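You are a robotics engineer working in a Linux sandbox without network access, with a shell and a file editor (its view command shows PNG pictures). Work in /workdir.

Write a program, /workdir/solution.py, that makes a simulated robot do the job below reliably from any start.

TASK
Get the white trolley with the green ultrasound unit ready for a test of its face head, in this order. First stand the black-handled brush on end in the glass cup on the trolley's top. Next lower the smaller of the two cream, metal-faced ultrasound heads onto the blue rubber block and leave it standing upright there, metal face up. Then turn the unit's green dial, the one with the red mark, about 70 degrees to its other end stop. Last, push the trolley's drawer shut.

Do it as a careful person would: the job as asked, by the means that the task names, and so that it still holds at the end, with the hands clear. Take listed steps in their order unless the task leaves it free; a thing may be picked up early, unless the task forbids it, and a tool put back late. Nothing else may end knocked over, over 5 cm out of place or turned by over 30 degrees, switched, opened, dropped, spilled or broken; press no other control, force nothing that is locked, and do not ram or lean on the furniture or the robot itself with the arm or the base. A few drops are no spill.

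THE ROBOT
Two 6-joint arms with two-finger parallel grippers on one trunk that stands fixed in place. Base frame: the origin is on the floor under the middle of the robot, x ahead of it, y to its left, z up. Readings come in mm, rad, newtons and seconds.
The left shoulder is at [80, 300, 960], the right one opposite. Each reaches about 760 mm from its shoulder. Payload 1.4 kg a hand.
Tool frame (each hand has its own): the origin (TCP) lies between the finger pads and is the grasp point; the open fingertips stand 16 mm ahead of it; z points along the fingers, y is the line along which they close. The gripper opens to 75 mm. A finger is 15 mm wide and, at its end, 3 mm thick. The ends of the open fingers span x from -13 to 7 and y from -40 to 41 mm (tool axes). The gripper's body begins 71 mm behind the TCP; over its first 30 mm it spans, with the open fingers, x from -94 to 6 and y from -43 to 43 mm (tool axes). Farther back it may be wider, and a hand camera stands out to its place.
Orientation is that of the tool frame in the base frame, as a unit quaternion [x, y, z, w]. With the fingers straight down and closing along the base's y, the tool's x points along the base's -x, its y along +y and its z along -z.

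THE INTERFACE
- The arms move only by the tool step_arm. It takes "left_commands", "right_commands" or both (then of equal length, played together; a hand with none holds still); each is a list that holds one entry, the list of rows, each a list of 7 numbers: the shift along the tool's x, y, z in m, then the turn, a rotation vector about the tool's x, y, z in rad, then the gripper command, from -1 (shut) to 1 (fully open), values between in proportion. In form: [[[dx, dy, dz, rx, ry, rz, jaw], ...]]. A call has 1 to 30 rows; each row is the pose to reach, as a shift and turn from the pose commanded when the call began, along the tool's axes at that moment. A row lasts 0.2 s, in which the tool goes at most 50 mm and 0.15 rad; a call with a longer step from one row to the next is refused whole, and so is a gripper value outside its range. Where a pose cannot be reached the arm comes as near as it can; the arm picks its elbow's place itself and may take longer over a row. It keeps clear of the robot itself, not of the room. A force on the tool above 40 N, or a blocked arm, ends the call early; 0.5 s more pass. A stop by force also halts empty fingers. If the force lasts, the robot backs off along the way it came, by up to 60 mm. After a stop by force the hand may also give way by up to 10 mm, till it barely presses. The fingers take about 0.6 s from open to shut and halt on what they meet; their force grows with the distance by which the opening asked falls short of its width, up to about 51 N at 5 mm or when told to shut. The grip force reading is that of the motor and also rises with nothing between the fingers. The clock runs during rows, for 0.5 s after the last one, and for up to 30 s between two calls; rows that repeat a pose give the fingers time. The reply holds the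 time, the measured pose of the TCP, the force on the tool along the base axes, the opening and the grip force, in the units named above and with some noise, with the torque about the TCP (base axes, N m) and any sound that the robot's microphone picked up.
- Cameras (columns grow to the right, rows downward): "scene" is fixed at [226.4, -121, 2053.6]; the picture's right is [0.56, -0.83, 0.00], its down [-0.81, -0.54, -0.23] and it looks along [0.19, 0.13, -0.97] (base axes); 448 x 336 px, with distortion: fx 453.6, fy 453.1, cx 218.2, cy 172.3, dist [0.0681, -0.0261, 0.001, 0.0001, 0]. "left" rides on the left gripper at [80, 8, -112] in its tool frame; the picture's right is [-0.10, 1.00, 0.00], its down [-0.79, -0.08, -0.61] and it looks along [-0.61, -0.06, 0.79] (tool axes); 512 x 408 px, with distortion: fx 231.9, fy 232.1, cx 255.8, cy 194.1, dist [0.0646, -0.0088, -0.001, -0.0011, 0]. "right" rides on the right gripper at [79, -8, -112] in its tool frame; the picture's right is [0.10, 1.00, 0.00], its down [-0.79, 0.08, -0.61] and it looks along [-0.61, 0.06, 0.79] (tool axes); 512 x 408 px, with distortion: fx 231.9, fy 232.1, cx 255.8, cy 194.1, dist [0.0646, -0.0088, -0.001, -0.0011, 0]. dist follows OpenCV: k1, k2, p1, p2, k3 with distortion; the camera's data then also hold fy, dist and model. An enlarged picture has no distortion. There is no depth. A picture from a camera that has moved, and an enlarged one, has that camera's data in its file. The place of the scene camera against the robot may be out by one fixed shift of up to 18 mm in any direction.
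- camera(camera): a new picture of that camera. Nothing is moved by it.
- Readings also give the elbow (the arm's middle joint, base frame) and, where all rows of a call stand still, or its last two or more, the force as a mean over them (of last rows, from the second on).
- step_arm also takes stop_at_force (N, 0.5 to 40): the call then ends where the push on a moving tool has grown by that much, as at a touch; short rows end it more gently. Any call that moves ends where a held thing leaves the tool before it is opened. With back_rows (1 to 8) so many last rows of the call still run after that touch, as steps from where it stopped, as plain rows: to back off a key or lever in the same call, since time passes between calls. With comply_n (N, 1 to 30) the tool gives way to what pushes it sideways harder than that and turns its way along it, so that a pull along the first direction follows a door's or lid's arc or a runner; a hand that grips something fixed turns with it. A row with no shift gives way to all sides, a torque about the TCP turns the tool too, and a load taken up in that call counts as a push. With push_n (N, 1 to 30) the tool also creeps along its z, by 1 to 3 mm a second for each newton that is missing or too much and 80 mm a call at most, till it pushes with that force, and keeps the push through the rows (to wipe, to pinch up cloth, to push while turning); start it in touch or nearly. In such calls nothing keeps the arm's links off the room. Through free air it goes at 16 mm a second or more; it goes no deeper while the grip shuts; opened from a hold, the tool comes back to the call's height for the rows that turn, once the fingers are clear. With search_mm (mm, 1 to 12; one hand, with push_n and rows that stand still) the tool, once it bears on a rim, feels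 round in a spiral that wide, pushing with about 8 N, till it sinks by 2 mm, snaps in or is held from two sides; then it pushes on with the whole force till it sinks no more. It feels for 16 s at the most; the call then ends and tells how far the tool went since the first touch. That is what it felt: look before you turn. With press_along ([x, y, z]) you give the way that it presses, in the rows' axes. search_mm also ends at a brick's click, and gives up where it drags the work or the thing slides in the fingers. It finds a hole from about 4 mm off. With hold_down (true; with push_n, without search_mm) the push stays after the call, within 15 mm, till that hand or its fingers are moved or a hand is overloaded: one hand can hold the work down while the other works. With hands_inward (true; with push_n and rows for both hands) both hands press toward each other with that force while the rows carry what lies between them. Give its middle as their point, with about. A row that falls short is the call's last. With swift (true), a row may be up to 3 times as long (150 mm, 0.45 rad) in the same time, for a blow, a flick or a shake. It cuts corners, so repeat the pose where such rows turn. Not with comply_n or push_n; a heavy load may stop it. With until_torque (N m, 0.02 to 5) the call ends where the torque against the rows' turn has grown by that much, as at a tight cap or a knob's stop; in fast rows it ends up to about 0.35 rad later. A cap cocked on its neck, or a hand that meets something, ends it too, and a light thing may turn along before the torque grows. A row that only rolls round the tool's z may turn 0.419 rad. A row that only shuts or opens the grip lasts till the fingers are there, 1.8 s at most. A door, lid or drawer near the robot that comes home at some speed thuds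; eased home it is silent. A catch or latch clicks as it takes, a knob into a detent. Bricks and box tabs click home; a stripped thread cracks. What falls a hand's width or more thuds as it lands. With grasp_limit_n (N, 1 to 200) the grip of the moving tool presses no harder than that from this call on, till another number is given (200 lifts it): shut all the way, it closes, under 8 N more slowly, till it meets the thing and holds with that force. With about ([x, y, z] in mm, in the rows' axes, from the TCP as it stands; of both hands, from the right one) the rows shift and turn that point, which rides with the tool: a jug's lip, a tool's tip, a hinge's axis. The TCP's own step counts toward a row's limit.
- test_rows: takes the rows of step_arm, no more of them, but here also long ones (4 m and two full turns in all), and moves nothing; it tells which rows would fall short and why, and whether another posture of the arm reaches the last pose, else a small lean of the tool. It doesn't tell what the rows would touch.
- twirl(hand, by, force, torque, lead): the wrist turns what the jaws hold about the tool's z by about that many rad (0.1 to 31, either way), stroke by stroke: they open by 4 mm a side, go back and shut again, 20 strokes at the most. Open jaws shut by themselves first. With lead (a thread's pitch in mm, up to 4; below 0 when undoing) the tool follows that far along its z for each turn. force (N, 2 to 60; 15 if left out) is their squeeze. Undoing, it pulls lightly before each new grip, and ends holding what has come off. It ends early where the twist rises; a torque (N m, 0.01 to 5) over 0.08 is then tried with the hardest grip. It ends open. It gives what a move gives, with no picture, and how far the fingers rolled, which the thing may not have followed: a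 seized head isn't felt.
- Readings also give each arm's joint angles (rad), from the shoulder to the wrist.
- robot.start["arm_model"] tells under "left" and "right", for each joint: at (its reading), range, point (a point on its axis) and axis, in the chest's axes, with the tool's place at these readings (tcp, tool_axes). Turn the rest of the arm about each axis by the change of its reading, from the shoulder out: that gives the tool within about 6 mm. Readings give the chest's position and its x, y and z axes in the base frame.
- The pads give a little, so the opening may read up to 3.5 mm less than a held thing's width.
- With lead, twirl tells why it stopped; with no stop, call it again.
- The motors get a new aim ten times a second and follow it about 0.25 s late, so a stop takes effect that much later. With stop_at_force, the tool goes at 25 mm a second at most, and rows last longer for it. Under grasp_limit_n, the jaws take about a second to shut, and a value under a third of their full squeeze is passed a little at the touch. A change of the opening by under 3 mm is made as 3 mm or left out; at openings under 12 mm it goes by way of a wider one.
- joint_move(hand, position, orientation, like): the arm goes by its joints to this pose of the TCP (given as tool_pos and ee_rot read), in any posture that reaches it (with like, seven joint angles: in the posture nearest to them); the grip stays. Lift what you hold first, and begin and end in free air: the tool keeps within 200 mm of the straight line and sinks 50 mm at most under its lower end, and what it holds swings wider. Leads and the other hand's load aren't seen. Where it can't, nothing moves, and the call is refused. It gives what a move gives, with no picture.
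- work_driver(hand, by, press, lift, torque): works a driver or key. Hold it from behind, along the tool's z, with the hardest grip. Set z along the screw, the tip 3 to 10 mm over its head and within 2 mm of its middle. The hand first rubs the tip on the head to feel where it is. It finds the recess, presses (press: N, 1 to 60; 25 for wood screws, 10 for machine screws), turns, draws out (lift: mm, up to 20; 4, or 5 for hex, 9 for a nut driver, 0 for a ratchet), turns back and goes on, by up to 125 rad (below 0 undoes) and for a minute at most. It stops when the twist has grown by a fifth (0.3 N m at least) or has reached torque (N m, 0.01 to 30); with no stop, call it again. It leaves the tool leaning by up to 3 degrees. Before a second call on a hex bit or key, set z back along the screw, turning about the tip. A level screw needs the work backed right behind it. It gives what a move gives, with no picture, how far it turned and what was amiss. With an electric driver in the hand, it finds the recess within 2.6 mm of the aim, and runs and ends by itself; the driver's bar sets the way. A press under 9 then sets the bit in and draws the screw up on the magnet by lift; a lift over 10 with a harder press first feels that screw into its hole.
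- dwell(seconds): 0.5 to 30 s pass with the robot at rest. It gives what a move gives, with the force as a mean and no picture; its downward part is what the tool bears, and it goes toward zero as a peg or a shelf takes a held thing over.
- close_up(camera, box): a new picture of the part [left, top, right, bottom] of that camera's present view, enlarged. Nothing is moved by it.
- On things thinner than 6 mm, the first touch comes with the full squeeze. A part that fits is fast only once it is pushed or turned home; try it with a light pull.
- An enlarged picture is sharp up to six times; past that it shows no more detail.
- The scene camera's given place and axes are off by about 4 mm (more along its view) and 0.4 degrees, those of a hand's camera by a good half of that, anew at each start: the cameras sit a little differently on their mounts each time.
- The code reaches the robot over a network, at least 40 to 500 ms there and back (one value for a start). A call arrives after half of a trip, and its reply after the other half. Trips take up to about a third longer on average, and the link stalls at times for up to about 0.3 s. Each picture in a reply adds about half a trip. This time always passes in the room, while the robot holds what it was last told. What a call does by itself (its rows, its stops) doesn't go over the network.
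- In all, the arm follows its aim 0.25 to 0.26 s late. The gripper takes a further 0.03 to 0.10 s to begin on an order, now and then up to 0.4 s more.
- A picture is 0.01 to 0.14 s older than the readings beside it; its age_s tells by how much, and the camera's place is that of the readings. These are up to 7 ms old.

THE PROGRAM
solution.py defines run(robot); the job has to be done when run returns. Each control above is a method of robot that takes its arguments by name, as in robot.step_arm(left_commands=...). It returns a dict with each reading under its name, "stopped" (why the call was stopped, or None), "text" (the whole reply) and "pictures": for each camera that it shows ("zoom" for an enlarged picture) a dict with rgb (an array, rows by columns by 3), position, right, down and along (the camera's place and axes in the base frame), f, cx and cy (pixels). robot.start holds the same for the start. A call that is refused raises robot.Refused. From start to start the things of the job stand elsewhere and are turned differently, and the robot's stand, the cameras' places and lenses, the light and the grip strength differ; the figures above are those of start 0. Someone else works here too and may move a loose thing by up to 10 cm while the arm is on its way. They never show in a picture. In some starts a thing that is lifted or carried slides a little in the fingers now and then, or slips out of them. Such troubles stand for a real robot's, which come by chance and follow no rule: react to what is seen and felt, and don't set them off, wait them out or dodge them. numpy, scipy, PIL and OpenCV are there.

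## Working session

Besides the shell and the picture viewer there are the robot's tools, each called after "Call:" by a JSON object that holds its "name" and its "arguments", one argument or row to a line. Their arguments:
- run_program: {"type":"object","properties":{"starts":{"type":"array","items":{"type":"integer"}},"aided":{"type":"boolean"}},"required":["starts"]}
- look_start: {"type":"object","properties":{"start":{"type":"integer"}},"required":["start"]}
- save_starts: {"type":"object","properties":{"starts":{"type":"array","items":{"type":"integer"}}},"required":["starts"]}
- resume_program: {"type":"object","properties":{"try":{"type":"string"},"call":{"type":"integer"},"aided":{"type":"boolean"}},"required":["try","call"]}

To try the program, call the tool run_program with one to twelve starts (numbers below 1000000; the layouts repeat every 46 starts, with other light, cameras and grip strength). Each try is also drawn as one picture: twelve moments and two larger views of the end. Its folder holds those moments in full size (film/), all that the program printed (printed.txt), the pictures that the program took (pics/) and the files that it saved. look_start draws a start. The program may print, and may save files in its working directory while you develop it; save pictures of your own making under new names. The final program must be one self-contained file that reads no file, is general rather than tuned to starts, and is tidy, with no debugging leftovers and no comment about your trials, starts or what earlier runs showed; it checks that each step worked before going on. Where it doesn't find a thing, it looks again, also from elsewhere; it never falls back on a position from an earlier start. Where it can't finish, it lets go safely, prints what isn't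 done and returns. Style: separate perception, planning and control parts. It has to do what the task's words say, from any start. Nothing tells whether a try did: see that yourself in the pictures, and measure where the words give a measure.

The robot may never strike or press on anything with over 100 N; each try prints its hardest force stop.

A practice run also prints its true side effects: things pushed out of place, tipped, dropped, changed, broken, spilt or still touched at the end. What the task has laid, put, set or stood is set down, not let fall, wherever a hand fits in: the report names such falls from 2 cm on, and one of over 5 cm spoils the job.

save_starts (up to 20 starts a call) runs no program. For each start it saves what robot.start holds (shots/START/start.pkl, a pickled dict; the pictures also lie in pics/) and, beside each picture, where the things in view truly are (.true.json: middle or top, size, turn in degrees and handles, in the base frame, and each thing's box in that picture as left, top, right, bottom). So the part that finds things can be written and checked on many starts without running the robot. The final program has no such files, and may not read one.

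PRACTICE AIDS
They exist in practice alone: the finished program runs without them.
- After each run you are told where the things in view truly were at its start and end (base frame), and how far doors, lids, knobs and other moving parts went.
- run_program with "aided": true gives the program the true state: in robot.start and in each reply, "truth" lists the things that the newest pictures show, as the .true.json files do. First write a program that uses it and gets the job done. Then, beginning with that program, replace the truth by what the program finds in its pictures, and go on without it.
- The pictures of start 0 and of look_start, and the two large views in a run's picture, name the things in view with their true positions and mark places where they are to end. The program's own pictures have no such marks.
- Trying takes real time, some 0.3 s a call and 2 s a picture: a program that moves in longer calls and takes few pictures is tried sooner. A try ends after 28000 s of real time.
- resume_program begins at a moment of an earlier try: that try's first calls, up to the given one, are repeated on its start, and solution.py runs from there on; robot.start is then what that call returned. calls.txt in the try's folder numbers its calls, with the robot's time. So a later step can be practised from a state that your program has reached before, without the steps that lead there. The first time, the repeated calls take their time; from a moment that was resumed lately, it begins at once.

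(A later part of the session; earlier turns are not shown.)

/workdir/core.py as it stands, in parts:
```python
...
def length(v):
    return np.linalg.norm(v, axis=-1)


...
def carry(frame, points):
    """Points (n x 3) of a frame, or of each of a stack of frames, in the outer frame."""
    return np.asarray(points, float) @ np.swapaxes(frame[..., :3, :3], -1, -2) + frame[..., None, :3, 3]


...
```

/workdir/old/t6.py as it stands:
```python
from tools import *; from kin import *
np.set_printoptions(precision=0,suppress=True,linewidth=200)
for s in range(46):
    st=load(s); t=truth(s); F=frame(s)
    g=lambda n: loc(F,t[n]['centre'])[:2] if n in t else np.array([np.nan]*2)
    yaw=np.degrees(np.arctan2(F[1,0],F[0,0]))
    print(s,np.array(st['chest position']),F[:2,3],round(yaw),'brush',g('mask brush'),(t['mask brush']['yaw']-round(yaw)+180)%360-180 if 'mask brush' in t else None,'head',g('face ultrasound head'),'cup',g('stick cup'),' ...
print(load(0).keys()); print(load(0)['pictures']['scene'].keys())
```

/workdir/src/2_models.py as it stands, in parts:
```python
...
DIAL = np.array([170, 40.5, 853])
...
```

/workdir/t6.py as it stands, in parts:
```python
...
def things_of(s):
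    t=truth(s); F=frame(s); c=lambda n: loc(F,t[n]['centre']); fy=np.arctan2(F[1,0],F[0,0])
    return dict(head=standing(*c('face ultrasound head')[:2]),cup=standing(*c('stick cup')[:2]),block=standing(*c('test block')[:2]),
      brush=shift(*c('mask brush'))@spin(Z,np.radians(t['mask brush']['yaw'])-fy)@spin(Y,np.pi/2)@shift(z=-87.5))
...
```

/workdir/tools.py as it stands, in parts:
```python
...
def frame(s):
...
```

```bash
cd /workdir && cat src/4_things.py; cat harness.py; cat t6.py; cat build.py; cat lg.sh
```

```text
# ======================================================================================================================
# Perception: the things, found by matching coloured shapes
# ======================================================================================================================

def ramp(value, none, full):
    return np.clip((value - none) / (full - none), 0, 1)


class View:
    """A picture whose camera pose is known, read as how well each pixel fits each named tint."""

    def __init__(self, picture, camera, white=None):
        picture.pose, self.picture, self.eye = camera, picture, camera[:3, 3]
        self.rays = picture.rays(np.dstack(np.meshgrid(*[np.arange(n) for n in picture.size])), camera)
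        entry = ray_entry(self.eye, self.rays, SOLIDS)
        solid, depth = entry.argmin(-1), entry.min(-1)
        shown = depth < picture.cover
        self.depth = np.minimum(picture.cover, depth).astype(np.float32)
        self.before_unit = (shown & (solid == 0)).astype(np.float32)
        pale = picture.colour[shown & (solid >= 1) & (solid <= 4)]
        if white is None or len(pale) > 2000:
            pale = pale if len(pale) > 100 else picture.colour.reshape(-1, 3)
            white = np.median(pale[pale[:, 0] >= np.percentile(pale[:, 0], 60)], 0)
        self.white, self.tints = white, {}

    def behind(self, boxes):
        """The same view, with what lies behind these boxes left out."""
        view = copy.copy(self)
        if len(boxes):
            view.depth = np.minimum(self.depth, ray_entry(self.eye, self.rays, boxes).min(-1)).astype(np.float32)
        return view

    def tint(self, name):
        if name not in self.tints:
            light, green, blue = np.moveaxis(self.picture.colour - self.white, 2, 0)
            tinged = ramp(green, .025, .06)
            self.tints[name] = {
                'plain': lambda: (1 - tinged) * ramp(np.abs(blue + .02), .2, .1) * ramp(light, -1.2, -.8),
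                'sage': lambda: tinged * ramp(np.abs(blue), .2, .1),
                'blue': lambda: ramp(blue, .12, .26),
                'amber': lambda: ramp(blue, -.1, -.2) * ramp(green, -.035, -.01) * ramp(light, -.2, -.4),
                'clear': lambda: 1 - self.tint('amber'),
                'gold': lambda: ramp(blue, -.15, -.32) * ramp(green, .025, .055),
                'hair': lambda: ramp(blue, -.06, -.14) * ramp(light, -.8, -.5),
                'dark': lambda: ramp(self.hollows(light), .15, .55) * (1 - tinged) * ramp(blue, -.45, -.25),
                'black': lambda: ramp(light, -.5, -1.),
                'pale': lambda: 1 - self.tint('black'),
                'bottle': lambda: ramp(green, .06, .14),
                'red': lambda: ramp(blue, -.15, -.4) * ramp(green, .12, .04)}[name]().astype(np.float32)
        return self.tints[name]

    def hollows(self, light):
        """How much darker each pixel is than its surroundings, for things up to a finger wide."""
        near = np.percentile(self.depth[self.depth > 0], 10)
        size = int(np.clip(26 * self.picture.f / near, 7, 90)) | 1
        return cv2.morphologyEx(light, cv2.MORPH_BLACKHAT, np.ones((size, size), np.uint8))

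    def compare(self, patches, poses, most):
        """Per pose and patch: area that faces the camera, area in view, area of the right tint, and evidence."""
        eyes, sums = carry(inverse(poses), [self.eye]), []
        for name, points, normals, area in patches:
            stride = max(round(sum(len(patch[1]) for patch in patches) / most), 1)
            points, normals = points[::stride], normals[::stride]
            pixels, depth = self.picture.project(points, inverse(poses) @ self.picture.pose)
            front = np.maximum((normals * unit(eyes - points)).sum(-1), 0) * area * stride
            shown = front * (sample(self.depth, pixels, False) > depth - 6) * (depth > 20)
            right = shown * sample(self.tint(name), pixels)
            telling = 1.
            if name in ('sage', 'plain'):
                before_unit = sample(self.before_unit, pixels)
                telling = 1 - before_unit if name == 'sage' else before_unit
            sums.append([front.sum(-1), shown.sum(-1), right.sum(-1), (right * (1 + telling) - shown).sum(-1)])
        return np.array(sums)

    def trace(self, outline, poses):
        """Per pose: the length of the outline in view, and how much of it has an edge of the picture along it."""
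        points, tangents, lengths = outline.seen_from(carry(inverse(poses), [self.eye]))
        cameras = inverse(poses) @ self.picture.pose
        pixels, depth = self.picture.project(points, cameras)
        across = unit(self.picture.project(points + tangents, cameras)[0] - pixels)[..., ::-1] * (1, -1)
        for side in (-3.5, 3.5):
            lengths = lengths * (sample(self.depth, pixels + side * across, False) > depth - 8) * (depth > 20)
        sharp = 0
        for gap in (1, 3):
            step = sample(self.picture.colour, pixels + gap * across) - sample(self.picture.colour, pixels - gap * across)
            step = length(step * np.float32([1, 3, 1.5]))
            sharp = sharp + step / (step + 0.12) / 2
        return np.array([lengths.sum(-1), (lengths * sharp).sum(-1)])

    def evidence(self, shape, poses, most):
        total = self.compare(shape.patches, poses, most)[:, 3].sum(0)
        return total + np.array([-9, 30]) @ self.trace(shape.outline, poses) if shape.outline else total


class Match:
    """The pose of a shape that best explains some views, out of a family of poses."""

    def __init__(self, views, shape, place, candidates, steps, rng, reluctance=0.):
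        def evidence(values, most):
            parts = np.array_split(values, len(values) * (most + 400) // 400000 + 1)
            found = [weights @ [view.evidence(shape, place(*part.T), most) for view in views] for part in parts]
            return np.concatenate(found) - reluctance * length(values / steps)

        middle = place(*candidates.T)[:, :3, 3].mean(0)
        weights = np.array([1 / (1 + (length(view.eye - middle) / 350) ** 2) for view in views])
        scores, results = evidence(candidates, 250), []
        for _ in range(3):
            values = candidates[scores.argmax()]
            scores[(np.abs(candidates - values) < 3.5 * np.array(steps)).all(1)] = -np.inf
            spread = np.diag(np.square(steps, dtype=float))
            for _ in range(2 + 2 * len(steps)):
                tries = rng.multivariate_normal(values, spread, 30 * len(steps) + 10)
                better = tries[np.argsort(-evidence(tries, 1000))[:2 * len(steps) + 3]] - values
                values, spread = values + better.mean(0), 0.3 * spread + 0.7 * better.T @ better / len(better)
            results.append((evidence(values[None], 5000)[0], values))
        self.values = max(results, key=lambda result: result[0])[1]
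        self.pose = place(*self.values)
        sums = np.array([view.compare(shape.patches, self.pose[None], 5000)[..., 0] for view in views])
        tints = np.array([patch[0] for patch in shape.patches])
        front, shown, right = np.stack([sums[:, tints == name, :3].sum(1) for name in dict.fromkeys(tints)], 1).T
        self.shown = (shown / (front + 1e-6)).max(1)
        self.fit = right @ weights / (shown @ weights + 1e-6)
        if shape.outline:
            shown, sharp = np.array([view.trace(shape.outline, self.pose[None])[:, 0] for view in views]).T
            self.shown = np.r_[self.shown, shown.max() / 400]
            self.fit = np.r_[self.fit, sharp @ weights / (shown @ weights + 1e-6)]

    def sure(self, shown, fit):
        """Whether enough of each tint and of the outline is in view, and enough of that looks right."""
        return bool((self.shown >= shown).all() and (self.fit >= fit).all())


def standing(x, y, yaw=0., z=TOP):
    return shift(x, y, z) @ spin(Z, yaw)


def free_spots(step, radius):
    """Places on the trolley's top, beside or before the unit, for the middle of a thing."""
    spots = grid(np.arange(BOARD[0], BOARD[1], step), np.arange(BOARD[2], BOARD[3], step))
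    return spots[(spots[:, X] < UNIT[0] - radius) | (spots[:, Y] < UNIT[2] - radius)]


def find_head(views, rng, z=TOP):
    return Match(views, HEAD, lambda x, y: standing(x, y, 0., z), free_spots(5, 15), (4, 4), rng)


def find_cup(views, rng):
    return Match(views, CUP, standing, free_spots(8, 25), (6, 6), rng)


def find_block(views, rng):
    spots = free_spots(10, 35)
    candidates = np.concatenate([np.c_[spots, np.full(len(spots), yaw * DEG)] for yaw in (-30, 0, 30)])
    return Match(views, BLOCK, standing, candidates, (7, 7, 10 * DEG), rng)


def brush_at(x, y, z, yaw, rise):
    """The brush with its ferrule at a point and its bristles pointing that way."""
    return shift(x, y, z) @ spin(Z, yaw) @ spin(Y, np.pi / 2 - rise) @ shift(z=-FERRULE)


def gold_rays(view):
    """Rays from the camera to the largest golden patches."""
    _, _, stats, middles = cv2.connectedComponentsWithStats((view.tint('gold') > .5).astype(np.uint8))
    largest = 1 + np.argsort(-stats[1:, cv2.CC_STAT_AREA])[:8]
    return view.picture.rays(middles[largest], view.picture.pose)


def find_lying_brush(views, rng, z=TOP + 5):
    spots = [view.eye + ray * (z - view.eye[Z]) / ray[Z] for view in views for ray in gold_rays(view) if ray[Z] < 0]
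    candidates = [(*spot[:2], yaw * DEG) for spot in spots or [(0, 0)] for yaw in range(0, 360, 2)]
    return Match(views, BRUSH, lambda x, y, yaw: brush_at(x, y, z, yaw, 0.), np.array(candidates), (3, 3, 2 * DEG), rng)


def find_held(views, shape, tool, held, rng):
    """A thing between the fingers, which may have slid along the pads and pivoted on them."""
    def place(x, y, z, turn):
        return tool @ shift(x, y, z + 8) @ spin(Y, turn) @ shift(z=-8) @ held

    candidates = grid(np.arange(-24, 25, 4), [0], np.arange(-8, 25, 4), np.arange(-30, 31, 3) * DEG)
    return Match(views, shape, place, candidates, (3, 1, 3, 2 * DEG), rng, 25)


def find_standing_brush(views, cup, bristles_down, rng):
    """The brush with one end on the cup's floor."""
    def place(x, y, lean_x, lean_y):
        return cup @ shift(x, y, CUP_FLOOR + 2) @ spin(Y, lean_x) @ spin(X, -lean_y) @ brush_end(bristles_down)

    leans = grid(*[np.arange(-36, 37, 3) * DEG] * 2)
    candidates = np.concatenate([np.c_[-k * unit(leans), leans] for k in (10, 22)])
    return Match(views, BRUSH, place, candidates, (4, 4, 2 * DEG, 2 * DEG), rng)


def brush_end(bristles_down):
    """The brush's frame moved to the end that goes into the cup."""
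    return shift(z=BRUSH_LENGTH) @ spin(X, np.pi) if bristles_down else np.eye(4)


def on_front(point, turn=0.):
    """A frame on the trolley's front: z toward the viewer, y up and then turned clockwise."""
    return pose(place=point) @ spin(X, np.pi / 2) @ spin(Z, -turn)


def find_dial(views, rng):
    return Match(views, DIAL_KNOB, lambda x, z, turn: on_front(DIAL + vectors(x, 0, z), turn),
                 grid((-2, 0, 2), (-2, 0, 2), np.arange(-60, 61, 5) * DEG), (1, 1, 5 * DEG), rng)


def find_drawer(views, rng):
    return Match(views, DRAWER_KNOB, lambda out: on_front(KNOB - vectors(0, out, 0)),
                 grid(np.arange(-6, DRAWER_TRAVEL, 2)), [2], rng)


# ---------------- development harness (not part of the final program)
import pickle, sys, time, traceback
np.set_printoptions(precision=1, suppress=True, linewidth=200)
_LOG = open('log.txt', 'w'); _REC = []; _S = dict(n=0, truth={}, job=None, pics=0)
_NAMES = {'mask brush': 'brush', 'stick cup': 'cup', 'face ultrasound head': 'head', 'test block': 'block'}
def _log(*a):
    print('[%d]' % _S['n'], *a, file=_LOG, flush=True)
def _short(v):
    if isinstance(v, Plan): return 'Plan(c%.1f clr%.0f p%s z%s)' % (v.cost, v.clearance, v.tools[-1][:3, 3], v.tools[-1][:3, 2] * 100)
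    if isinstance(v, Match): return 'Match(v%s p%s z%s s%s f%s)' % (np.round(v.values, 2).tolist(), v.pose[:3, 3], v.pose[:3, 2] * 100, (v.shown * 100).astype(int), (v.fit * 100).astype(int))
    if isinstance(v, tuple): return '(' + ', '.join(_short(x) for x in v) + ')'
    if isinstance(v, np.ndarray) and v.shape == (4, 4): return 'T%s' % v[:3, 3]
    if isinstance(v, np.ndarray) and v.size > 8: return 'array%s' % (v.shape,)
    if isinstance(v, float): return '%.2f' % v
    return str(v)[:150]
def _truth(reply):
    for t in reply.get('truth') or []:
        if t['name'] == 'white trolley drawer' and 'F' not in _S:
            v = -unit(t['axis']); _S['F'] = pose(np.stack([[v[1], -v[0], 0], v, UP], 1), np.r_[np.array(t['centre'][:2]) + v[:2] * (t['now'] - 100), 0])
    for t in reply.get('truth') or []:
        if 'F' not in _S: break
        if t['name'] in _NAMES:
            val = (tuple(carry(inverse(_S['F']), [t['centre']])[0].round().astype(int).tolist()), round(t.get('yaw', 0) - np.arctan2(_S['F'][1, 0], _S['F'][0, 0]) / DEG), t.get('tilt'))
        elif 'now' in t: val = t['now']
        else: continue
        if _S['truth'].get(t['name']) != val: _log('      TRUE', t['name'], val)
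        _S['truth'][t['name']] = val
class _Proxy:
    def __init__(self, robot):
        self._r = robot; self.start = robot.start; self.Refused = robot.Refused; _REC.append(('start', {}, robot.start)); _truth(robot.start)
    def __getattr__(self, name):
        def call(**kw):
            try: r = getattr(self._r, name)(**kw)
            except self.Refused as e:
                _log('REFUSED', name, e); raise
            _S['n'] += 1
            if name == 'close_up':
                _S['pics'] += 1; _log('   pic', _S['pics'], kw['camera'], kw['box'])
            elif r.get('stopped') or 'sound' in r.get('text', '').lower() or 'hear' in r.get('text', '').lower(): _log('   REPLY', r.get('stopped'), [l for l in r['text'].splitlines() if not l.startswith(('left_', 'right_', 'time'))])
            _REC.append((name, kw, {k: v for k, v in r.items()})); _truth(r)
            return r
        return call
def _trace(owner, name, after=None):
    f = owner[name] if isinstance(owner, dict) else getattr(owner, name)
    def g(*a, **k):
        t0 = time.time(); r = f(*a, **k)
        _log(name, after(r, *a, **k) if after else _short(r), '%.1fs' % (time.time() - t0) if time.time() - t0 > 2 else '')
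        return r
    if isinstance(owner, dict): owner[name] = g
    else: setattr(owner, name, g)
    return g
def _at(h, goal=None):
    T = h.tool(); e = '' if goal is None else 'miss %s %s' % (difference(T, goal)[3:], difference(T, goal)[:3] / DEG)
    return '%s at %s %s w%.1f F%s' % (h.side, T[:3, 3], e, h.width(), np.array(h.readings[h.side + '_wrist_force']))
for _n in [n for n in list(globals()) if n.startswith('find_') or n in ('plan_brush', 'plan_head', 'plan_dial', 'plan_drawer', 'plan_view')]:
    _g = _trace(globals(), _n)
    for _k, _v in list(globals().get('LOOKS', {}).items()):
        if _v[0].__name__ == _n: LOOKS[_k] = _v._replace(finder=_g)
_trace(Hand, 'line', lambda r, h, goal, *a, **k: _at(h, np.reshape(goal, (-1, 4, 4))[-1]))
_trace(Hand, 'settle', lambda r, h, q, *a: _at(h, inverse(h.calibration.trolley()) @ h.arm.tool(q)) + ' trim %s' % (h.trim / DEG))
_trace(Hand, 'grip', lambda r, h, *a, **k: '%s ' % (a,) + _at(h))
_trace(Job, 'travel', lambda r, j, h, q, *a, **k: _at(h, inverse(h.calibration.trolley()) @ h.arm.tool(q)) + ' dq %s' % ((h.joints() - q) / DEG * h.way))
_align = align
def align(picture, guess, doubt, rng):
    r = _align(picture, guess, doubt, rng); e = difference(r[0], guess); _log('   align n%d f%.2f' % r[2:], e[:3] / DEG, e[3:]); return r
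_run = run
def run(robot):
    import builtins
    _print = builtins.print
    def both(*a, **k):
        if 'file' not in k: _log('PRINT', *a)
        _print(*a, **k)
    globals()['print'] = both
    t0 = time.time()
    try: _run(_Proxy(robot))
    except Exception: both(traceback.format_exc()[-900:])
    both('calls', _S['n'], 'pics', _S['pics'], '%.0fs' % (time.time() - t0))
    pickle.dump(_REC, open('rec.pkl', 'wb'))
from tools import *; from core import *
import time,sys
np.set_printoptions(precision=0,suppress=True,linewidth=220)
rng=np.random.default_rng(0); arms={s:Arm(s) for s in('left','right')}
def things_of(s):
    t=truth(s); F=frame(s); c=lambda n: loc(F,t[n]['centre']); fy=np.arctan2(F[1,0],F[0,0])
    return dict(head=standing(*c('face ultrasound head')[:2]),cup=standing(*c('stick cup')[:2]),block=standing(*c('test block')[:2]),
      brush=shift(*c('mask brush'))@spin(Z,np.radians(t['mask brush']['yaw'])-fy)@spin(Y,np.pi/2)@shift(z=-87.5))
def ang(T): z=T[:3,2]; return 'az%4d dn%3d'%(np.degrees(np.arctan2(z[1],z[0])),np.degrees(np.arcsin(-z[2])))
if __name__=='__main__':
  for s in (map(int,sys.argv[1:]) if len(sys.argv)>1 else range(46)):
    F=frame(s); th=things_of(s); cal=Calibration(F,arms,{'scene':pose(place=load(s)['pictures']['scene']['position'])}); no=np.zeros((0,4))
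    P=lambda w,th,d=100:[Planner(a,cal,obstacles(th,d),(o,o.rest),w) for a,o in zip(arms.values(),list(arms.values())[::-1])]
    print([int(p.clearance(p.arm.rest)) for p in P(75,th)],end=' ')
    t0=time.time(); line='%2d b%s '%(s,th['brush'][:2,3]+th['brush'][:2,2]*108)+'%+d '%np.sign(th['brush'][0,2])
    r=plan_brush(P(BRUSH_OPENING,th),th['brush'],th['cup'])
    if r:
        side,bd,pick,place=r; T=pick.tools[-1]; b=th['brush'][:3,2]
        line+='%s bd%d tilt%3d lean%3d cam%+d c%.1f/%2d; %s c%.1f/%2d'%(side[0],bd,np.degrees(np.arcsin(-T[:3,2]@b)).round(),np.degrees(np.arcsin(abs(T[2,1]))).round(),np.sign(T[:3,0]@b),pick.cost,pick.clearance,ang(place.tools[-1]),place.cost,place.clearance)
    else: line+='NONE'
    line+=' %.1fs'%(time.time()-t0); t0=time.time()
    th['brush']=th['cup']@shift(0,-22,7)@spin(X,-0.5)
    r=plan_head(P(HEAD_OPENING,th),th['head'],th['block'])
    line+=' | head %s '%th['head'][:2,3]+('%s %s c%.1f/%2d; %s c%.1f/%2d'%(r[0][0],ang(r[1].tools[-1]),r[1].cost,r[1].clearance,ang(r[2].tools[-1]),r[2].cost,r[2].clearance) if r else 'NONE')+' %.1fs'%(time.time()-t0)
    if s in (0,2,15,18,19,41):
        th['head']=th['block']@shift(z=36)
        for p in P(DIAL_OPENING,th):
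            r=plan_dial(p,88*DEG); line+='\n      dial '+p.arm.side+(' %s c%.1f/%d stroke %d'%(ang(r.tools[1]),r.cost,r.clearance,np.degrees(length(difference(r.tools[7],r.tools[1])[:3]))) if r else ' NONE')
        for p in P(0,th,0):
            r=plan_drawer(p,100); line+='\n      drawer '+p.arm.side+(' %s %s c%.1f/%d'%(r.tools[-1][:3,3],ang(r.tools[1]),r.cost,r.clearance) if r else ' NONE')
    print(line,flush=True)
import glob,sys
def text(): return ''.join(open(f).read() for f in sorted(glob.glob('/workdir/src/*.py'))).rstrip()+'\n'
if __name__=='__main__':
    t=text(); open('/workdir/core.py','w').write(t)
    if len(sys.argv)>1: open('/workdir/solution.py','w').write(t+''.join('\n\n'+open(f).read() for f in sys.argv[1:] if f!='clean'))
    print(len(t.splitlines()),'lines; longest',max(map(len,t.splitlines())))
#!/bin/bash
# usage: lg.sh run_dir from to
awk -v a=${2:-0} -v b=${3:-9999} '{n=substr($1,2)+0} n>=a && n<=b' runs/$1/log.txt | grep -v "   pic " | sed -e 's/  */ /g' -e 's/\[ /[/g' -e 's/ \]/]/g' | cut -c1-${4:-170}
```

```bash
cd /workdir && python build.py && cat tools.py && time python t6.py 2>&1 | cut -c1-220
```

```text
1685 lines; longest 122
import pickle, json, numpy as np, cv2
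from PIL import Image
def load(s): return pickle.load(open(f'/workdir/shots/{s}/start.pkl','rb'))
def truth(s):
    d={}
    for c in ('scene','left','right'):
        for t in json.load(open(f'/workdir/shots/{s}/pics/000_{c}.true.json'))['things']:
            d.setdefault(t['name'],t)
    return d
def montage(ims, cols, path, scale=1):
    h=max(i.shape[0] for i in ims); w=max(i.shape[1] for i in ims)
    rows=(len(ims)+cols-1)//cols
    M=np.zeros((rows*h,cols*w,3),np.uint8)
    for k,i in enumerate(ims):
        M[k//cols*h:k//cols*h+i.shape[0],k%cols*w:k%cols*w+i.shape[1]]=i
    if scale!=1: M=cv2.resize(M,None,fx=scale,fy=scale,interpolation=cv2.INTER_CUBIC if scale>1 else cv2.INTER_AREA)
    Image.fromarray(M).save(path)
def frame(s):
    t=truth(s%46)['white trolley drawer']
    ax=np.array(t['axis'],float); v=-ax/np.linalg.norm(ax); u=np.array([v[1],-v[0],0])
    o=np.array(t['centre'],float); o[2]=0
    if abs(v[0])>0.1:
        # exact: layouts lie on a 50 mm grid in the trolley's axes
        base=np.array([505.0,-60.6,0]); d=o-base
        o=base+u*round(d@u/50)*50+v*round(d@v/50)*50
    T=np.eye(4); T[:3,0]=u; T[:3,1]=v; T[:3,3]=o
    return T
def loc(T,p): return (np.array(p,float)-T[:3,3])@T[:3,:3]
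def stitch(pics, k=3.5):
    p0=pics[0]; f=p0['f']; W,H=int(448*k),int(336*k)
    out=np.zeros((H,W,3),np.float32); wt=np.zeros((H,W),np.float32)
    F=np.median([p['f'] for p in pics])*k/3.75; cx,cy=W/2,H/2
    for p in pics:
        s=F/p['f']; A=np.array([[s,0,cx-s*p['cx']],[0,s,cy-s*p['cy']]])
        out+=cv2.warpAffine(p['rgb'].astype(np.float32),A,(W,H),flags=cv2.INTER_LINEAR)
        wt+=cv2.warpAffine(np.ones(p['rgb'].shape[:2],np.float32),A,(W,H),flags=cv2.INTER_LINEAR)
    q=dict(p0); q.update(rgb=(out/np.maximum(wt,1e-3)[...,None]).clip(0,255).astype(np.uint8),f=F,cx=cx,cy=cy)
    return q
def undist(p):
    K=np.array([[p['f'],0,p['cx']],[0,p.get('fy',p['f']),p['cy']],[0,0,1]]); K2=K.copy(); K2[0,0]=K2[1,1]=p['f']*1.03
    q=dict(p); q['rgb']=cv2.undistort(p['rgb'],K,np.array(p.get('dist',[0]*5)),None,K2); q['f']=K2[0,0]; return q
[127, 127]  0 b[80. 20.] -1 r bd0 tilt 10 lean 20 cam-1 c3.8/11; az  86 dn 21 c1.0/12 0.2s | head [-190.   10.] l az  29 dn 54 c0.0/20; az  14 dn 54 c0.0/20 0.5s
      dial left NONE
      dial right az  88 dn  9 c0.3/6 stroke 88
      drawer left [-52. -33. 713.] az  60 dn 29 c1.8/19
      drawer right [ 49. -36. 709.] az 105 dn 14 c0.5/24
[127, 127]  1 b[148.   9.] +1 r bd0 tilt 10 lean 25 cam-1 c3.2/28; az  86 dn 21 c0.9/13 0.2s | head [-190.   10.] l az  29 dn 54 c0.0/20; az  14 dn 54 c0.0/20 0.5s
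[122, 127]  2 b[97.  8.] +1 r bd0 tilt 10 lean 20 cam-1 c2.0/25; az  79 dn 22 c0.2/16 0.2s | head [-190.   11.] l az  29 dn 54 c0.0/20; az  14 dn 54 c0.0/20 0.5s
      dial left NONE
      dial right az  82 dn  6 c0.3/6 stroke 87
      drawer left [-55. -31. 713.] az  45 dn 29 c3.8/13
      drawer right [ 45. -37. 709.] az  90 dn 14 c0.4/24
[122, 127]  3 b[22. 15.] -1 r bd0 tilt 10 lean 30 cam-1 c4.7/16; az  89 dn 22 c0.0/19 0.2s | head [-161.    7.] l az  44 dn 45 c0.2/21; az  44 dn 45 c0.0/17 0.5s
[127, 127]  4 b[77. 16.] -1 r bd0 tilt 10 lean 30 cam-1 c4.9/14; az  87 dn 16 c1.7/10 0.3s | head [-190.   10.] l az  29 dn 54 c0.0/20; az  14 dn 54 c0.0/20 0.5s
[127, 127]  5 b[-39.   8.] +1 r bd0 tilt 20 lean 20 cam-1 c3.2/10; az  81 dn 23 c1.8/11 0.2s | head [-190.   10.] l az  29 dn 54 c0.0/20; az  14 dn 54 c0.0/20 0.5s
[127, 127]  6 b[-82.  12.] -1 r bd1 tilt-20 lean 15 cam+1 c1.6/14; az  85 dn 19 c1.5/15 0.4s | head [-190.   10.] l az  29 dn 54 c0.0/20; az  14 dn 54 c0.0/20 0.4s
[127, 127]  7 b[2. 1.] -1 r bd0 tilt 20 lean 15 cam-1 c1.9/25; az  85 dn 19 c1.5/15 0.2s | head [-190.   10.] l az  29 dn 54 c0.0/20; az  14 dn 54 c0.0/20 0.5s
[122, 127]  8 b[68. 11.] +1 r bd0 tilt 10 lean 20 cam-1 c2.4/14; az  79 dn 22 c0.3/15 0.1s | head [-190.   11.] l az  29 dn 54 c0.0/20; az  14 dn 54 c0.0/20 0.5s
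[127, 127]  9 b[68. 10.] +1 r bd0 tilt 10 lean 20 cam-1 c2.3/14; az  92 dn 17 c1.2/12 0.2s | head [-97.  12.] r az  75 dn 35 c0.6/21; az  60 dn 35 c0.0/20 0.5s
[127, 127] 10 b[-77.  38.] -1 r bd1 tilt-10 lean 30 cam+1 c6.3/ 7; az  87 dn 16 c1.7/10 0.2s | head [-190.   10.] l az  29 dn 54 c0.0/20; az  14 dn 54 c0.0/20 0.6s
[122, 127] 11 b[21.  8.] -1 r bd0 tilt 20 lean 20 cam-1 c2.7/21; az  81 dn 30 c0.2/17 0.2s | head [-190.   11.] l az  29 dn 54 c0.0/20; az  14 dn 54 c0.0/20 0.6s
[127, 127] 12 b[ 9. 37.] +1 r bd0 tilt 10 lean 25 cam-1 c5.3/ 6; az  86 dn 21 c0.9/13 0.2s | head [-190.   10.] l az  29 dn 54 c0.0/20; az  14 dn 54 c0.0/20 0.5s
[122, 127] 13 b[114.  21.] +1 r bd0 tilt  0 lean 25 cam-1 c4.2/10; az  84 dn 19 c1.0/14 0.1s | head [-130.   11.] r az  75 dn 45 c0.2/21; az  45 dn 45 c0.2/17 0.5s
[127, 127] 14 b[99. 10.] -1 r bd0 tilt 10 lean 20 cam-1 c2.6/15; az  80 dn 17 c2.3/10 0.2s | head [-190.   10.] l az  29 dn 54 c0.0/20; az  14 dn 54 c0.0/20 0.5s
[109, 127] 15 b[27. 11.] +1 l bd1 tilt-20 lean 10 cam-1 c0.7/15; az -27 dn 31 c3.6/ 5 0.1s | head [-216.    8.] l az   0 dn 54 c0.0/20; az   0 dn 54 c0.0/21 0.3s
      dial left az  50 dn -6 c8.8/7 stroke 30
      dial right NONE
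      drawer left [-52. -33. 713.] az  60 dn 29 c1.8/19
      drawer right [-220.  -37.  709.] az  90 dn 14 c2.3/42
[109, 127] 16 b[68. 11.] +1 l bd1 tilt-30 lean 15 cam-1 c2.2/10; az  82 dn 35 c1.1/14 0.1s | head [-190.   11.] l az  29 dn 54 c0.0/20; az  14 dn 54 c0.0/20 0.3s
[127, 127] 17 b[21. 16.] -1 r bd0 tilt 10 lean 25 cam-1 c4.0/11; az  81 dn 22 c1.6/11 0.2s | head [-190.   10.] l az  29 dn 54 c0.0/20; az  14 dn 54 c0.0/20 0.5s
[127, 105] 18 b[-41.  29.] -1 r bd0 tilt 10 lean 30 cam-1 c7.5/ 4; az  87 dn 16 c1.8/ 9 0.3s | head [-190.   11.] l az  29 dn 54 c0.0/20; az  14 dn 54 c0.0/20 0.5s
      dial left NONE
      dial right az  80 dn  3 c0.3/6 stroke 88
      drawer left [-56. -32. 709.] az  45 dn 14 c2.2/19
      drawer right [ 45. -37. 709.] az  90 dn 14 c0.3/24
[127, 127] 19 b[68. 11.] +1 NONE 0.0s | head [-108.   14.] l az  59 dn 35 c1.3/12; az  59 dn 35 c0.5/12 0.3s
      dial left NONE
      dial right NONE
      drawer left [-101.  -32.  709.] az  45 dn 14 c2.2/25
      drawer right [-154.  -36.  709.] az  75 dn 14 c1.4/32
[122, 127] 20 b[84.  6.] -1 r bd1 tilt  0 lean 30 cam+1 c4.7/17; az  90 dn 19 c1.0/14 0.1s | head [-132.   21.] r az  75 dn 45 c0.3/16; az  60 dn 45 c0.6/12 0.5s
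[127, 127] 21 b[105.   9.] -1 r bd0 tilt 10 lean 20 cam-1 c2.5/14; az  84 dn 15 c1.6/ 9 0.2s | head [-179.    5.] l az  29 dn 45 c0.2/21; az  29 dn 45 c0.0/21 0.5s
[127, 127] 22 b[68. 10.] +1 r bd0 tilt 20 lean 25 cam-1 c4.5/16; az  82 dn 22 c2.0/17 0.1s | head [-190.   10.] l az  29 dn 54 c0.0/20; az  14 dn 54 c0.0/20 0.5s
[127, 127] 23 b[-19.   4.] +1 r bd0 tilt 10 lean 20 cam-1 c2.0/27; az  77 dn 19 c1.0/13 0.2s | head [-190.   10.] l az  29 dn 54 c0.0/20; az  14 dn 54 c0.0/20 0.5s
[127, 127] 24 b[10. 13.] +1 l bd1 tilt-30 lean 30 cam-1 c4.8/15; az  68 dn 38 c1.9/18 0.1s | head [-190.   11.] l az  29 dn 54 c0.0/20; az  14 dn 54 c0.0/20 0.2s
[127, 127] 25 b[-4. 17.] +1 r bd0 tilt 10 lean 25 cam-1 c3.2/18; az  86 dn 21 c0.9/13 0.2s | head [-190.   10.] l az  29 dn 54 c0.0/20; az  14 dn 54 c0.0/20 0.5s
[127, 127] 26 b[135.  -6.] +1 r bd0 tilt  0 lean 20 cam-1 c2.0/34; az  93 dn 18 c2.4/ 9 0.1s | head [-101.   15.] l az  75 dn 35 c0.6/19; az  60 dn 35 c0.1/17 0.5s
[127, 127] 27 b[82. 12.] +1 r bd0 tilt 20 lean 20 cam-1 c2.0/30; az  81 dn 23 c1.4/16 0.2s | head [-190.   10.] l az  29 dn 54 c0.0/20; az  14 dn 54 c0.0/20 0.5s
[127, 127] 28 b[68. 11.] +1 r bd0 tilt  0 lean 25 cam-1 c4.2/27; az  98 dn 18 c1.6/11 0.1s | head [-97.  14.] r az  75 dn 35 c0.6/20; az  60 dn 35 c0.1/18 0.3s
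[127, 127] 29 b[68. -2.] -1 l bd0 tilt 40 lean  5 cam+1 c0.1/21; az -32 dn 35 c3.6/ 7 0.3s | head [-245.    5.] l az   0 dn 54 c0.0/20; az   0 dn 54 c0.1/16 0.5s
[127, 127] 30 b[-65.   5.] -1 r bd0 tilt  0 lean 20 cam-1 c4.8/ 4; az  84 dn 19 c2.2/12 0.5s | head [-190.   10.] l az  29 dn 54 c0.0/20; az  14 dn 54 c0.0/20 0.5s
[127, 127] 31 b[111.  12.] -1 NONE 0.0s | head [-190.   11.] l az  29 dn 54 c0.0/20; az  14 dn 54 c0.0/20 0.5s
[127, 127] 32 b[150.   5.] -1 r bd0 tilt 20 lean 20 cam-1 c2.9/16; az  86 dn 23 c1.0/18 0.1s | head [-190.   10.] l az  29 dn 54 c0.0/20; az  14 dn 54 c0.0/20 0.5s
[127, 127] 33 b[57. 24.] -1 l bd0 tilt 40 lean 15 cam+1 c1.2/17; az -34 dn 42 c1.1/15 0.2s | head [-190.   10.] l az  29 dn 54 c0.0/20; az  14 dn 54 c0.0/20 0.5s
[127, 127] 34 b[40. 19.] -1 r bd0 tilt 10 lean 30 cam-1 c5.2/12; az  87 dn 16 c1.7/10 0.3s | head [-190.   10.] l az  29 dn 54 c0.0/20; az  14 dn 54 c0.0/20 0.5s
[127, 127] 35 b[116.   9.] +1 r bd1 tilt-20 lean 35 cam+1 c7.9/33; az  86 dn 23 c1.5/13 0.2s | head [-190.   10.] l az  29 dn 54 c0.0/20; az  14 dn 54 c0.0/20 0.5s
[122, 127] 36 b[102.  18.] +1 r bd0 tilt  0 lean 25 cam-1 c4.3/10; az  84 dn 19 c1.0/14 0.1s | head [-131.   12.] r az  75 dn 45 c0.2/21; az  45 dn 45 c0.2/17 0.5s
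[127, 127] 37 b[68. 10.] +1 r bd0 tilt 10 lean 20 cam-1 c2.3/14; az  79 dn 15 c1.6/ 9 0.1s | head [-190.   10.] l az  29 dn 54 c0.0/20; az  14 dn 54 c0.0/20 0.5s
[122, 127] 38 b[68. 11.] +1 r bd0 tilt 10 lean 20 cam-1 c2.4/14; az  79 dn 22 c0.0/18 0.1s | head [-117.   21.] r az  90 dn 45 c0.2/18; az  60 dn 45 c0.8/12 0.5s
[127, 127] 39 b[ 8. 24.] -1 l bd0 tilt 30 lean 30 cam+1 c6.4/ 7; az -35 dn 40 c2.0/12 0.4s | head [-107.   21.] r az  90 dn 45 c0.2/18; az  90 dn 45 c0.8/11 0.5s
[127, 127] 40 b[ 2. 22.] -1 r bd0 tilt 20 lean 20 cam-1 c2.8/11; az  80 dn 18 c1.6/14 0.3s | head [-190.   10.] l az  29 dn 54 c0.0/20; az  14 dn 54 c0.0/20 0.5s
[127, 127] 41 b[1. 0.] +1 r bd0 tilt 10 lean 15 cam-1 c1.7/12; az  90 dn 15 c1.7/ 9 0.2s | head [-190.   11.] l az  29 dn 54 c0.0/19; az  14 dn 54 c0.0/19 0.5s
      dial left NONE
      dial right az  81 dn  4 c0.3/6 stroke 87
      drawer left [-97. -33. 713.] az  60 dn 29 c2.0/19
      drawer right [ 45. -37. 709.] az  90 dn 14 c0.4/24
[127, 127] 42 b[-42.  16.] -1 r bd0 tilt 20 lean 25 cam-1 c3.2/21; az  69 dn 24 c3.3/11 0.2s | head [-226.    5.] l az   0 dn 54 c0.0/20; az   0 dn 54 c0.0/22 0.5s
[127, 127] 43 b[67. 24.] -1 r bd0 tilt 10 lean 30 cam-1 c4.6/18; az  91 dn 21 c0.5/14 0.2s | head [-122.    6.] l az  75 dn 45 c0.2/21; az  45 dn 45 c0.2/18 0.5s
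[127, 127] 44 b[134.  16.] +1 NONE 0.0s | head [-101.   15.] r az  75 dn 35 c0.6/19; az  60 dn 35 c0.1/17 0.5s
[127, 127] 45 b[68. 10.] +1 r bd0 tilt 10 lean 20 cam-1 c2.3/14; az  92 dn 17 c1.2/12 0.1s | head [-122.    9.] l az  75 dn 45 c0.2/21; az  45 dn 45 c0.2/18 0.5s
real	0m33.107s
user	0m28.307s
sys	0m3.893s
```

```bash
cd /workdir && cat > t9.py <<'E'
from t6 import *
for s in range(46):
    F=frame(s); th=things_of(s)
    g=carry(F@th['brush'],[(0,0,108)])[0]; c=(F@th['cup'])[:3,3]; d=carry(F,[DIAL])[0]
    print(s,F[:2,3],'yaw %.0f'%np.degrees(np.arctan2(F[1,0],F[0,0])),'grip',g,'dist r %.0f l %.0f'%(length(g[:2]-(60,-300)),length(g[:2]-(60,300))),'cup',c[:2],'r %.0f l %.0f'%(length(c[:2]-(60,-300)),length(c[:2]-(60,300))),'dial r %.0f l %.0f'%(length(d[:2]-(60,-300)),length(d[:2]-(60,300))), 'brush dir %.0f'%np.degrees(np.arctan2(th['brush'][1,2],th['brush'][0,2])))
E
python t9.py
```

```text
0 [505. -61.] yaw -45 grip [ 576. -104.  770.] dist r 552 l 655 cup [477. 251.] r 691 l 420 dial r 612 l 746 brush dir -176
1 [505. -61.] yaw -45 grip [ 616. -159.  770.] dist r 573 l 721 cup [477. 251.] r 691 l 420 dial r 612 l 746 brush dir -13
2 [ 505. -131.] yaw -45 grip [ 579. -194.  770.] dist r 530 l 716 cup [483. 163.] r 627 l 445 dial r 599 l 791 brush dir -6
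3 [ 505. -131.] yaw -45 grip [ 532. -136.  770.] dist r 499 l 643 cup [484. 182.] r 642 l 440 dial r 599 l 791 brush dir 165
4 [505. -61.] yaw -45 grip [ 571. -104.  770.] dist r 547 l 652 cup [477. 251.] r 691 l 420 dial r 612 l 746 brush dir 164
5 [505. -61.] yaw -45 grip [483. -27. 770.] dist r 503 l 535 cup [477. 251.] r 691 l 420 dial r 612 l 746 brush dir 1
6 [505. -61.] yaw -45 grip [456.   5. 770.] dist r 500 l 493 cup [477. 251.] r 691 l 420 dial r 612 l 746 brush dir 172
7 [505. -61.] yaw -45 grip [508. -61. 770.] dist r 507 l 575 cup [477. 251.] r 691 l 420 dial r 612 l 746 brush dir -167
8 [ 505. -131.] yaw -45 grip [ 560. -171.  770.] dist r 517 l 688 cup [495. 167.] r 638 l 455 dial r 599 l 791 brush dir 0
9 [505. -61.] yaw -45 grip [ 560. -101.  770.] dist r 538 l 642 cup [489. 255.] r 701 l 431 dial r 612 l 746 brush dir 0
10 [505. -61.] yaw -45 grip [478.  20. 770.] dist r 526 l 502 cup [477. 251.] r 691 l 420 dial r 612 l 746 brush dir 180
11 [ 505. -131.] yaw -45 grip [ 526. -141.  770.] dist r 492 l 641 cup [476. 193.] r 645 l 430 dial r 599 l 791 brush dir -176
12 [505. -61.] yaw -45 grip [537. -41. 770.] dist r 543 l 586 cup [477. 251.] r 691 l 420 dial r 612 l 746 brush dir -1
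13 [ 505. -131.] yaw -45 grip [ 601. -197.  770.] dist r 550 l 735 cup [503. 172.] r 647 l 461 dial r 599 l 791 brush dir 5
14 [505. -61.] yaw -45 grip [ 582. -123.  770.] dist r 551 l 672 cup [489. 236.] r 687 l 434 dial r 612 l 746 brush dir 179
15 [600. 314.] yaw 0 grip [627. 325. 770.] dist r 844 l 568 cup [387. 527.] r 889 l 398 dial r 966 l 712 brush dir -2
16 [600. 314.] yaw 0 grip [668. 325. 770.] dist r 872 l 608 cup [351. 517.] r 867 l 363 dial r 966 l 712 brush dir 0
17 [505. -61.] yaw -45 grip [531. -64. 770.] dist r 527 l 595 cup [491. 238.] r 689 l 435 dial r 612 l 746 brush dir 171
18 [ 576. -131.] yaw -45 grip [568. -82. 770.] dist r 553 l 635 cup [548. 180.] r 685 l 503 dial r 669 l 846 brush dir 172
19 [650. 264.] yaw 0 grip [718. 275. 770.] dist r 873 l 658 cup [410. 465.] r 841 l 387 dial r 971 l 760 brush dir 0
20 [ 505. -131.] yaw -45 grip [ 569. -187.  770.] dist r 521 l 704 cup [477. 180.] r 636 l 434 dial r 599 l 791 brush dir -168
21 [505. -61.] yaw -45 grip [ 585. -129.  770.] dist r 552 l 678 cup [499. 252.] r 705 l 442 dial r 612 l 746 brush dir 177
22 [505. -61.] yaw -45 grip [ 560. -101.  770.] dist r 538 l 642 cup [491. 255.] r 703 l 433 dial r 612 l 746 brush dir 0
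23 [505. -61.] yaw -45 grip [494. -44. 770.] dist r 504 l 554 cup [487. 233.] r 683 l 432 dial r 612 l 746 brush dir -4
24 [650. 264.] yaw 0 grip [660. 277. 770.] dist r 833 l 601 cup [425. 459.] r 842 l 398 dial r 971 l 760 brush dir 6
25 [505. -61.] yaw -45 grip [514. -45. 770.] dist r 521 l 571 cup [477. 251.] r 691 l 420 dial r 612 l 746 brush dir 4
26 [505. -61.] yaw -45 grip [ 596. -160.  770.] dist r 554 l 706 cup [496. 239.] r 693 l 440 dial r 612 l 746 brush dir -1
27 [505. -61.] yaw -45 grip [ 572. -110.  770.] dist r 546 l 655 cup [488. 249.] r 696 l 431 dial r 612 l 746 brush dir -14
28 [ 576. -131.] yaw -45 grip [ 631. -171.  770.] dist r 586 l 741 cup [548. 180.] r 685 l 503 dial r 669 l 846 brush dir 0
29 [505. -61.] yaw -45 grip [ 552. -110.  770.] dist r 527 l 640 cup [484. 242.] r 688 l 428 dial r 612 l 746 brush dir 179
30 [505. -61.] yaw -45 grip [463. -12. 770.] dist r 495 l 509 cup [478. 242.] r 684 l 422 dial r 612 l 746 brush dir 176
31 [ 576. -131.] yaw -45 grip [ 663. -202.  770.] dist r 611 l 784 cup [555. 190.] r 697 l 507 dial r 669 l 846 brush dir -169
32 [505. -61.] yaw -45 grip [ 614. -163.  770.] dist r 571 l 722 cup [477. 251.] r 691 l 420 dial r 612 l 746 brush dir 178
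33 [505. -61.] yaw -45 grip [562. -84. 770.] dist r 547 l 632 cup [495. 235.] r 690 l 440 dial r 612 l 746 brush dir -175
34 [505. -61.] yaw -45 grip [547. -75. 770.] dist r 536 l 615 cup [477. 251.] r 691 l 420 dial r 612 l 746 brush dir 165
35 [505. -61.] yaw -45 grip [ 593. -136.  770.] dist r 558 l 689 cup [478. 262.] r 700 l 420 dial r 612 l 746 brush dir 11
36 [ 505. -131.] yaw -45 grip [ 590. -191.  770.] dist r 541 l 722 cup [491. 173.] r 640 l 449 dial r 599 l 791 brush dir 6
37 [505. -61.] yaw -45 grip [ 560. -101.  770.] dist r 538 l 642 cup [506. 240.] r 700 l 450 dial r 612 l 746 brush dir 0
38 [ 505. -131.] yaw -45 grip [ 560. -171.  770.] dist r 517 l 688 cup [490. 152.] r 624 l 455 dial r 599 l 791 brush dir 0
39 [505. -61.] yaw -45 grip [528. -49. 770.] dist r 531 l 584 cup [494. 233.] r 687 l 439 dial r 612 l 746 brush dir -178
40 [505. -61.] yaw -45 grip [522. -47. 770.] dist r 527 l 577 cup [494. 240.] r 693 l 438 dial r 612 l 746 brush dir -172
41 [540. -96.] yaw -45 grip [541. -96. 770.] dist r 523 l 624 cup [513. 223.] r 692 l 459 dial r 639 l 796 brush dir 0
42 [505. -61.] yaw -45 grip [487. -19. 770.] dist r 511 l 533 cup [489. 250.] r 698 l 432 dial r 612 l 746 brush dir -177
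43 [505. -61.] yaw -45 grip [570. -91. 770.] dist r 551 l 642 cup [477. 251.] r 691 l 420 dial r 612 l 746 brush dir 172
44 [540. -96.] yaw -45 grip [ 647. -179.  770.] dist r 599 l 758 cup [513. 216.] r 687 l 461 dial r 639 l 796 brush dir 15
45 [505. -61.] yaw -45 grip [ 560. -101.  770.] dist r 538 l 642 cup [481. 262.] r 702 l 423 dial r 612 l 746 brush dir 0
```

Call:
{"name": "look_start", "arguments": {
  "start": 19
}}

```text
time: 0.0
left_tool_pos: [304.7, 298.2, 888.8]
left_ee_rot: [0.005, 1.0, -0.003, -0.001]
left_wrist_force: [-0.2, 0.2, 0.4]
left_torque: [0.04, 0.06, 0.0]
left_grip_width: 75.0
left_finger_force: 0.1
left_joint angles: [0.005, 0.133, 0.0, 2.056, 0.956, 1.566, -0.003]
left_elbow: [115.0, 299.9, 1222.1]
right_tool_pos: [397.5, -302.9, 884.1]
right_ee_rot: [-0.001, 1.0, -0.003, 0.002]
right_wrist_force: [-0.1, -1.0, -0.3]
right_torque: [-0.01, 0.01, 0.01]
right_grip_width: 75.0
right_finger_force: 0.1
right_joint angles: [-0.005, 0.466, 0.0, 1.63, 1.042, 1.578, -0.005]
right_elbow: [199.0, -300.9, 1195.9]
chest position: [-0.0, 0.0, 960.0]
chest axes: [[1.0, 0.0, 0.0], [0.0, 1.0, 0.0], [0.0, 0.0, 1.0]]
pictures: runs/012_start19/pics/000_scene.png, runs/012_start19/pics/000_right.png, runs/012_start19/pics/000_left.png
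```

View /workdir/runs/012_start19/pics/000_scene.png

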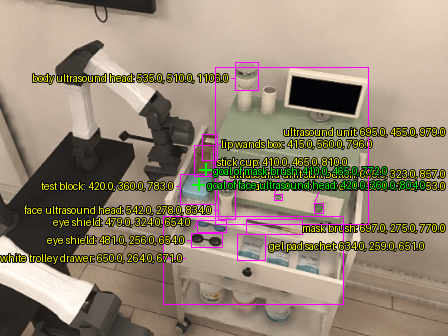

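```bash
cd /workdir && ls runs | tail -8
```

```text
009_start0
009_start2
009_start3
010_start0
011_start0
011_start2
011_start9
012_start19
```

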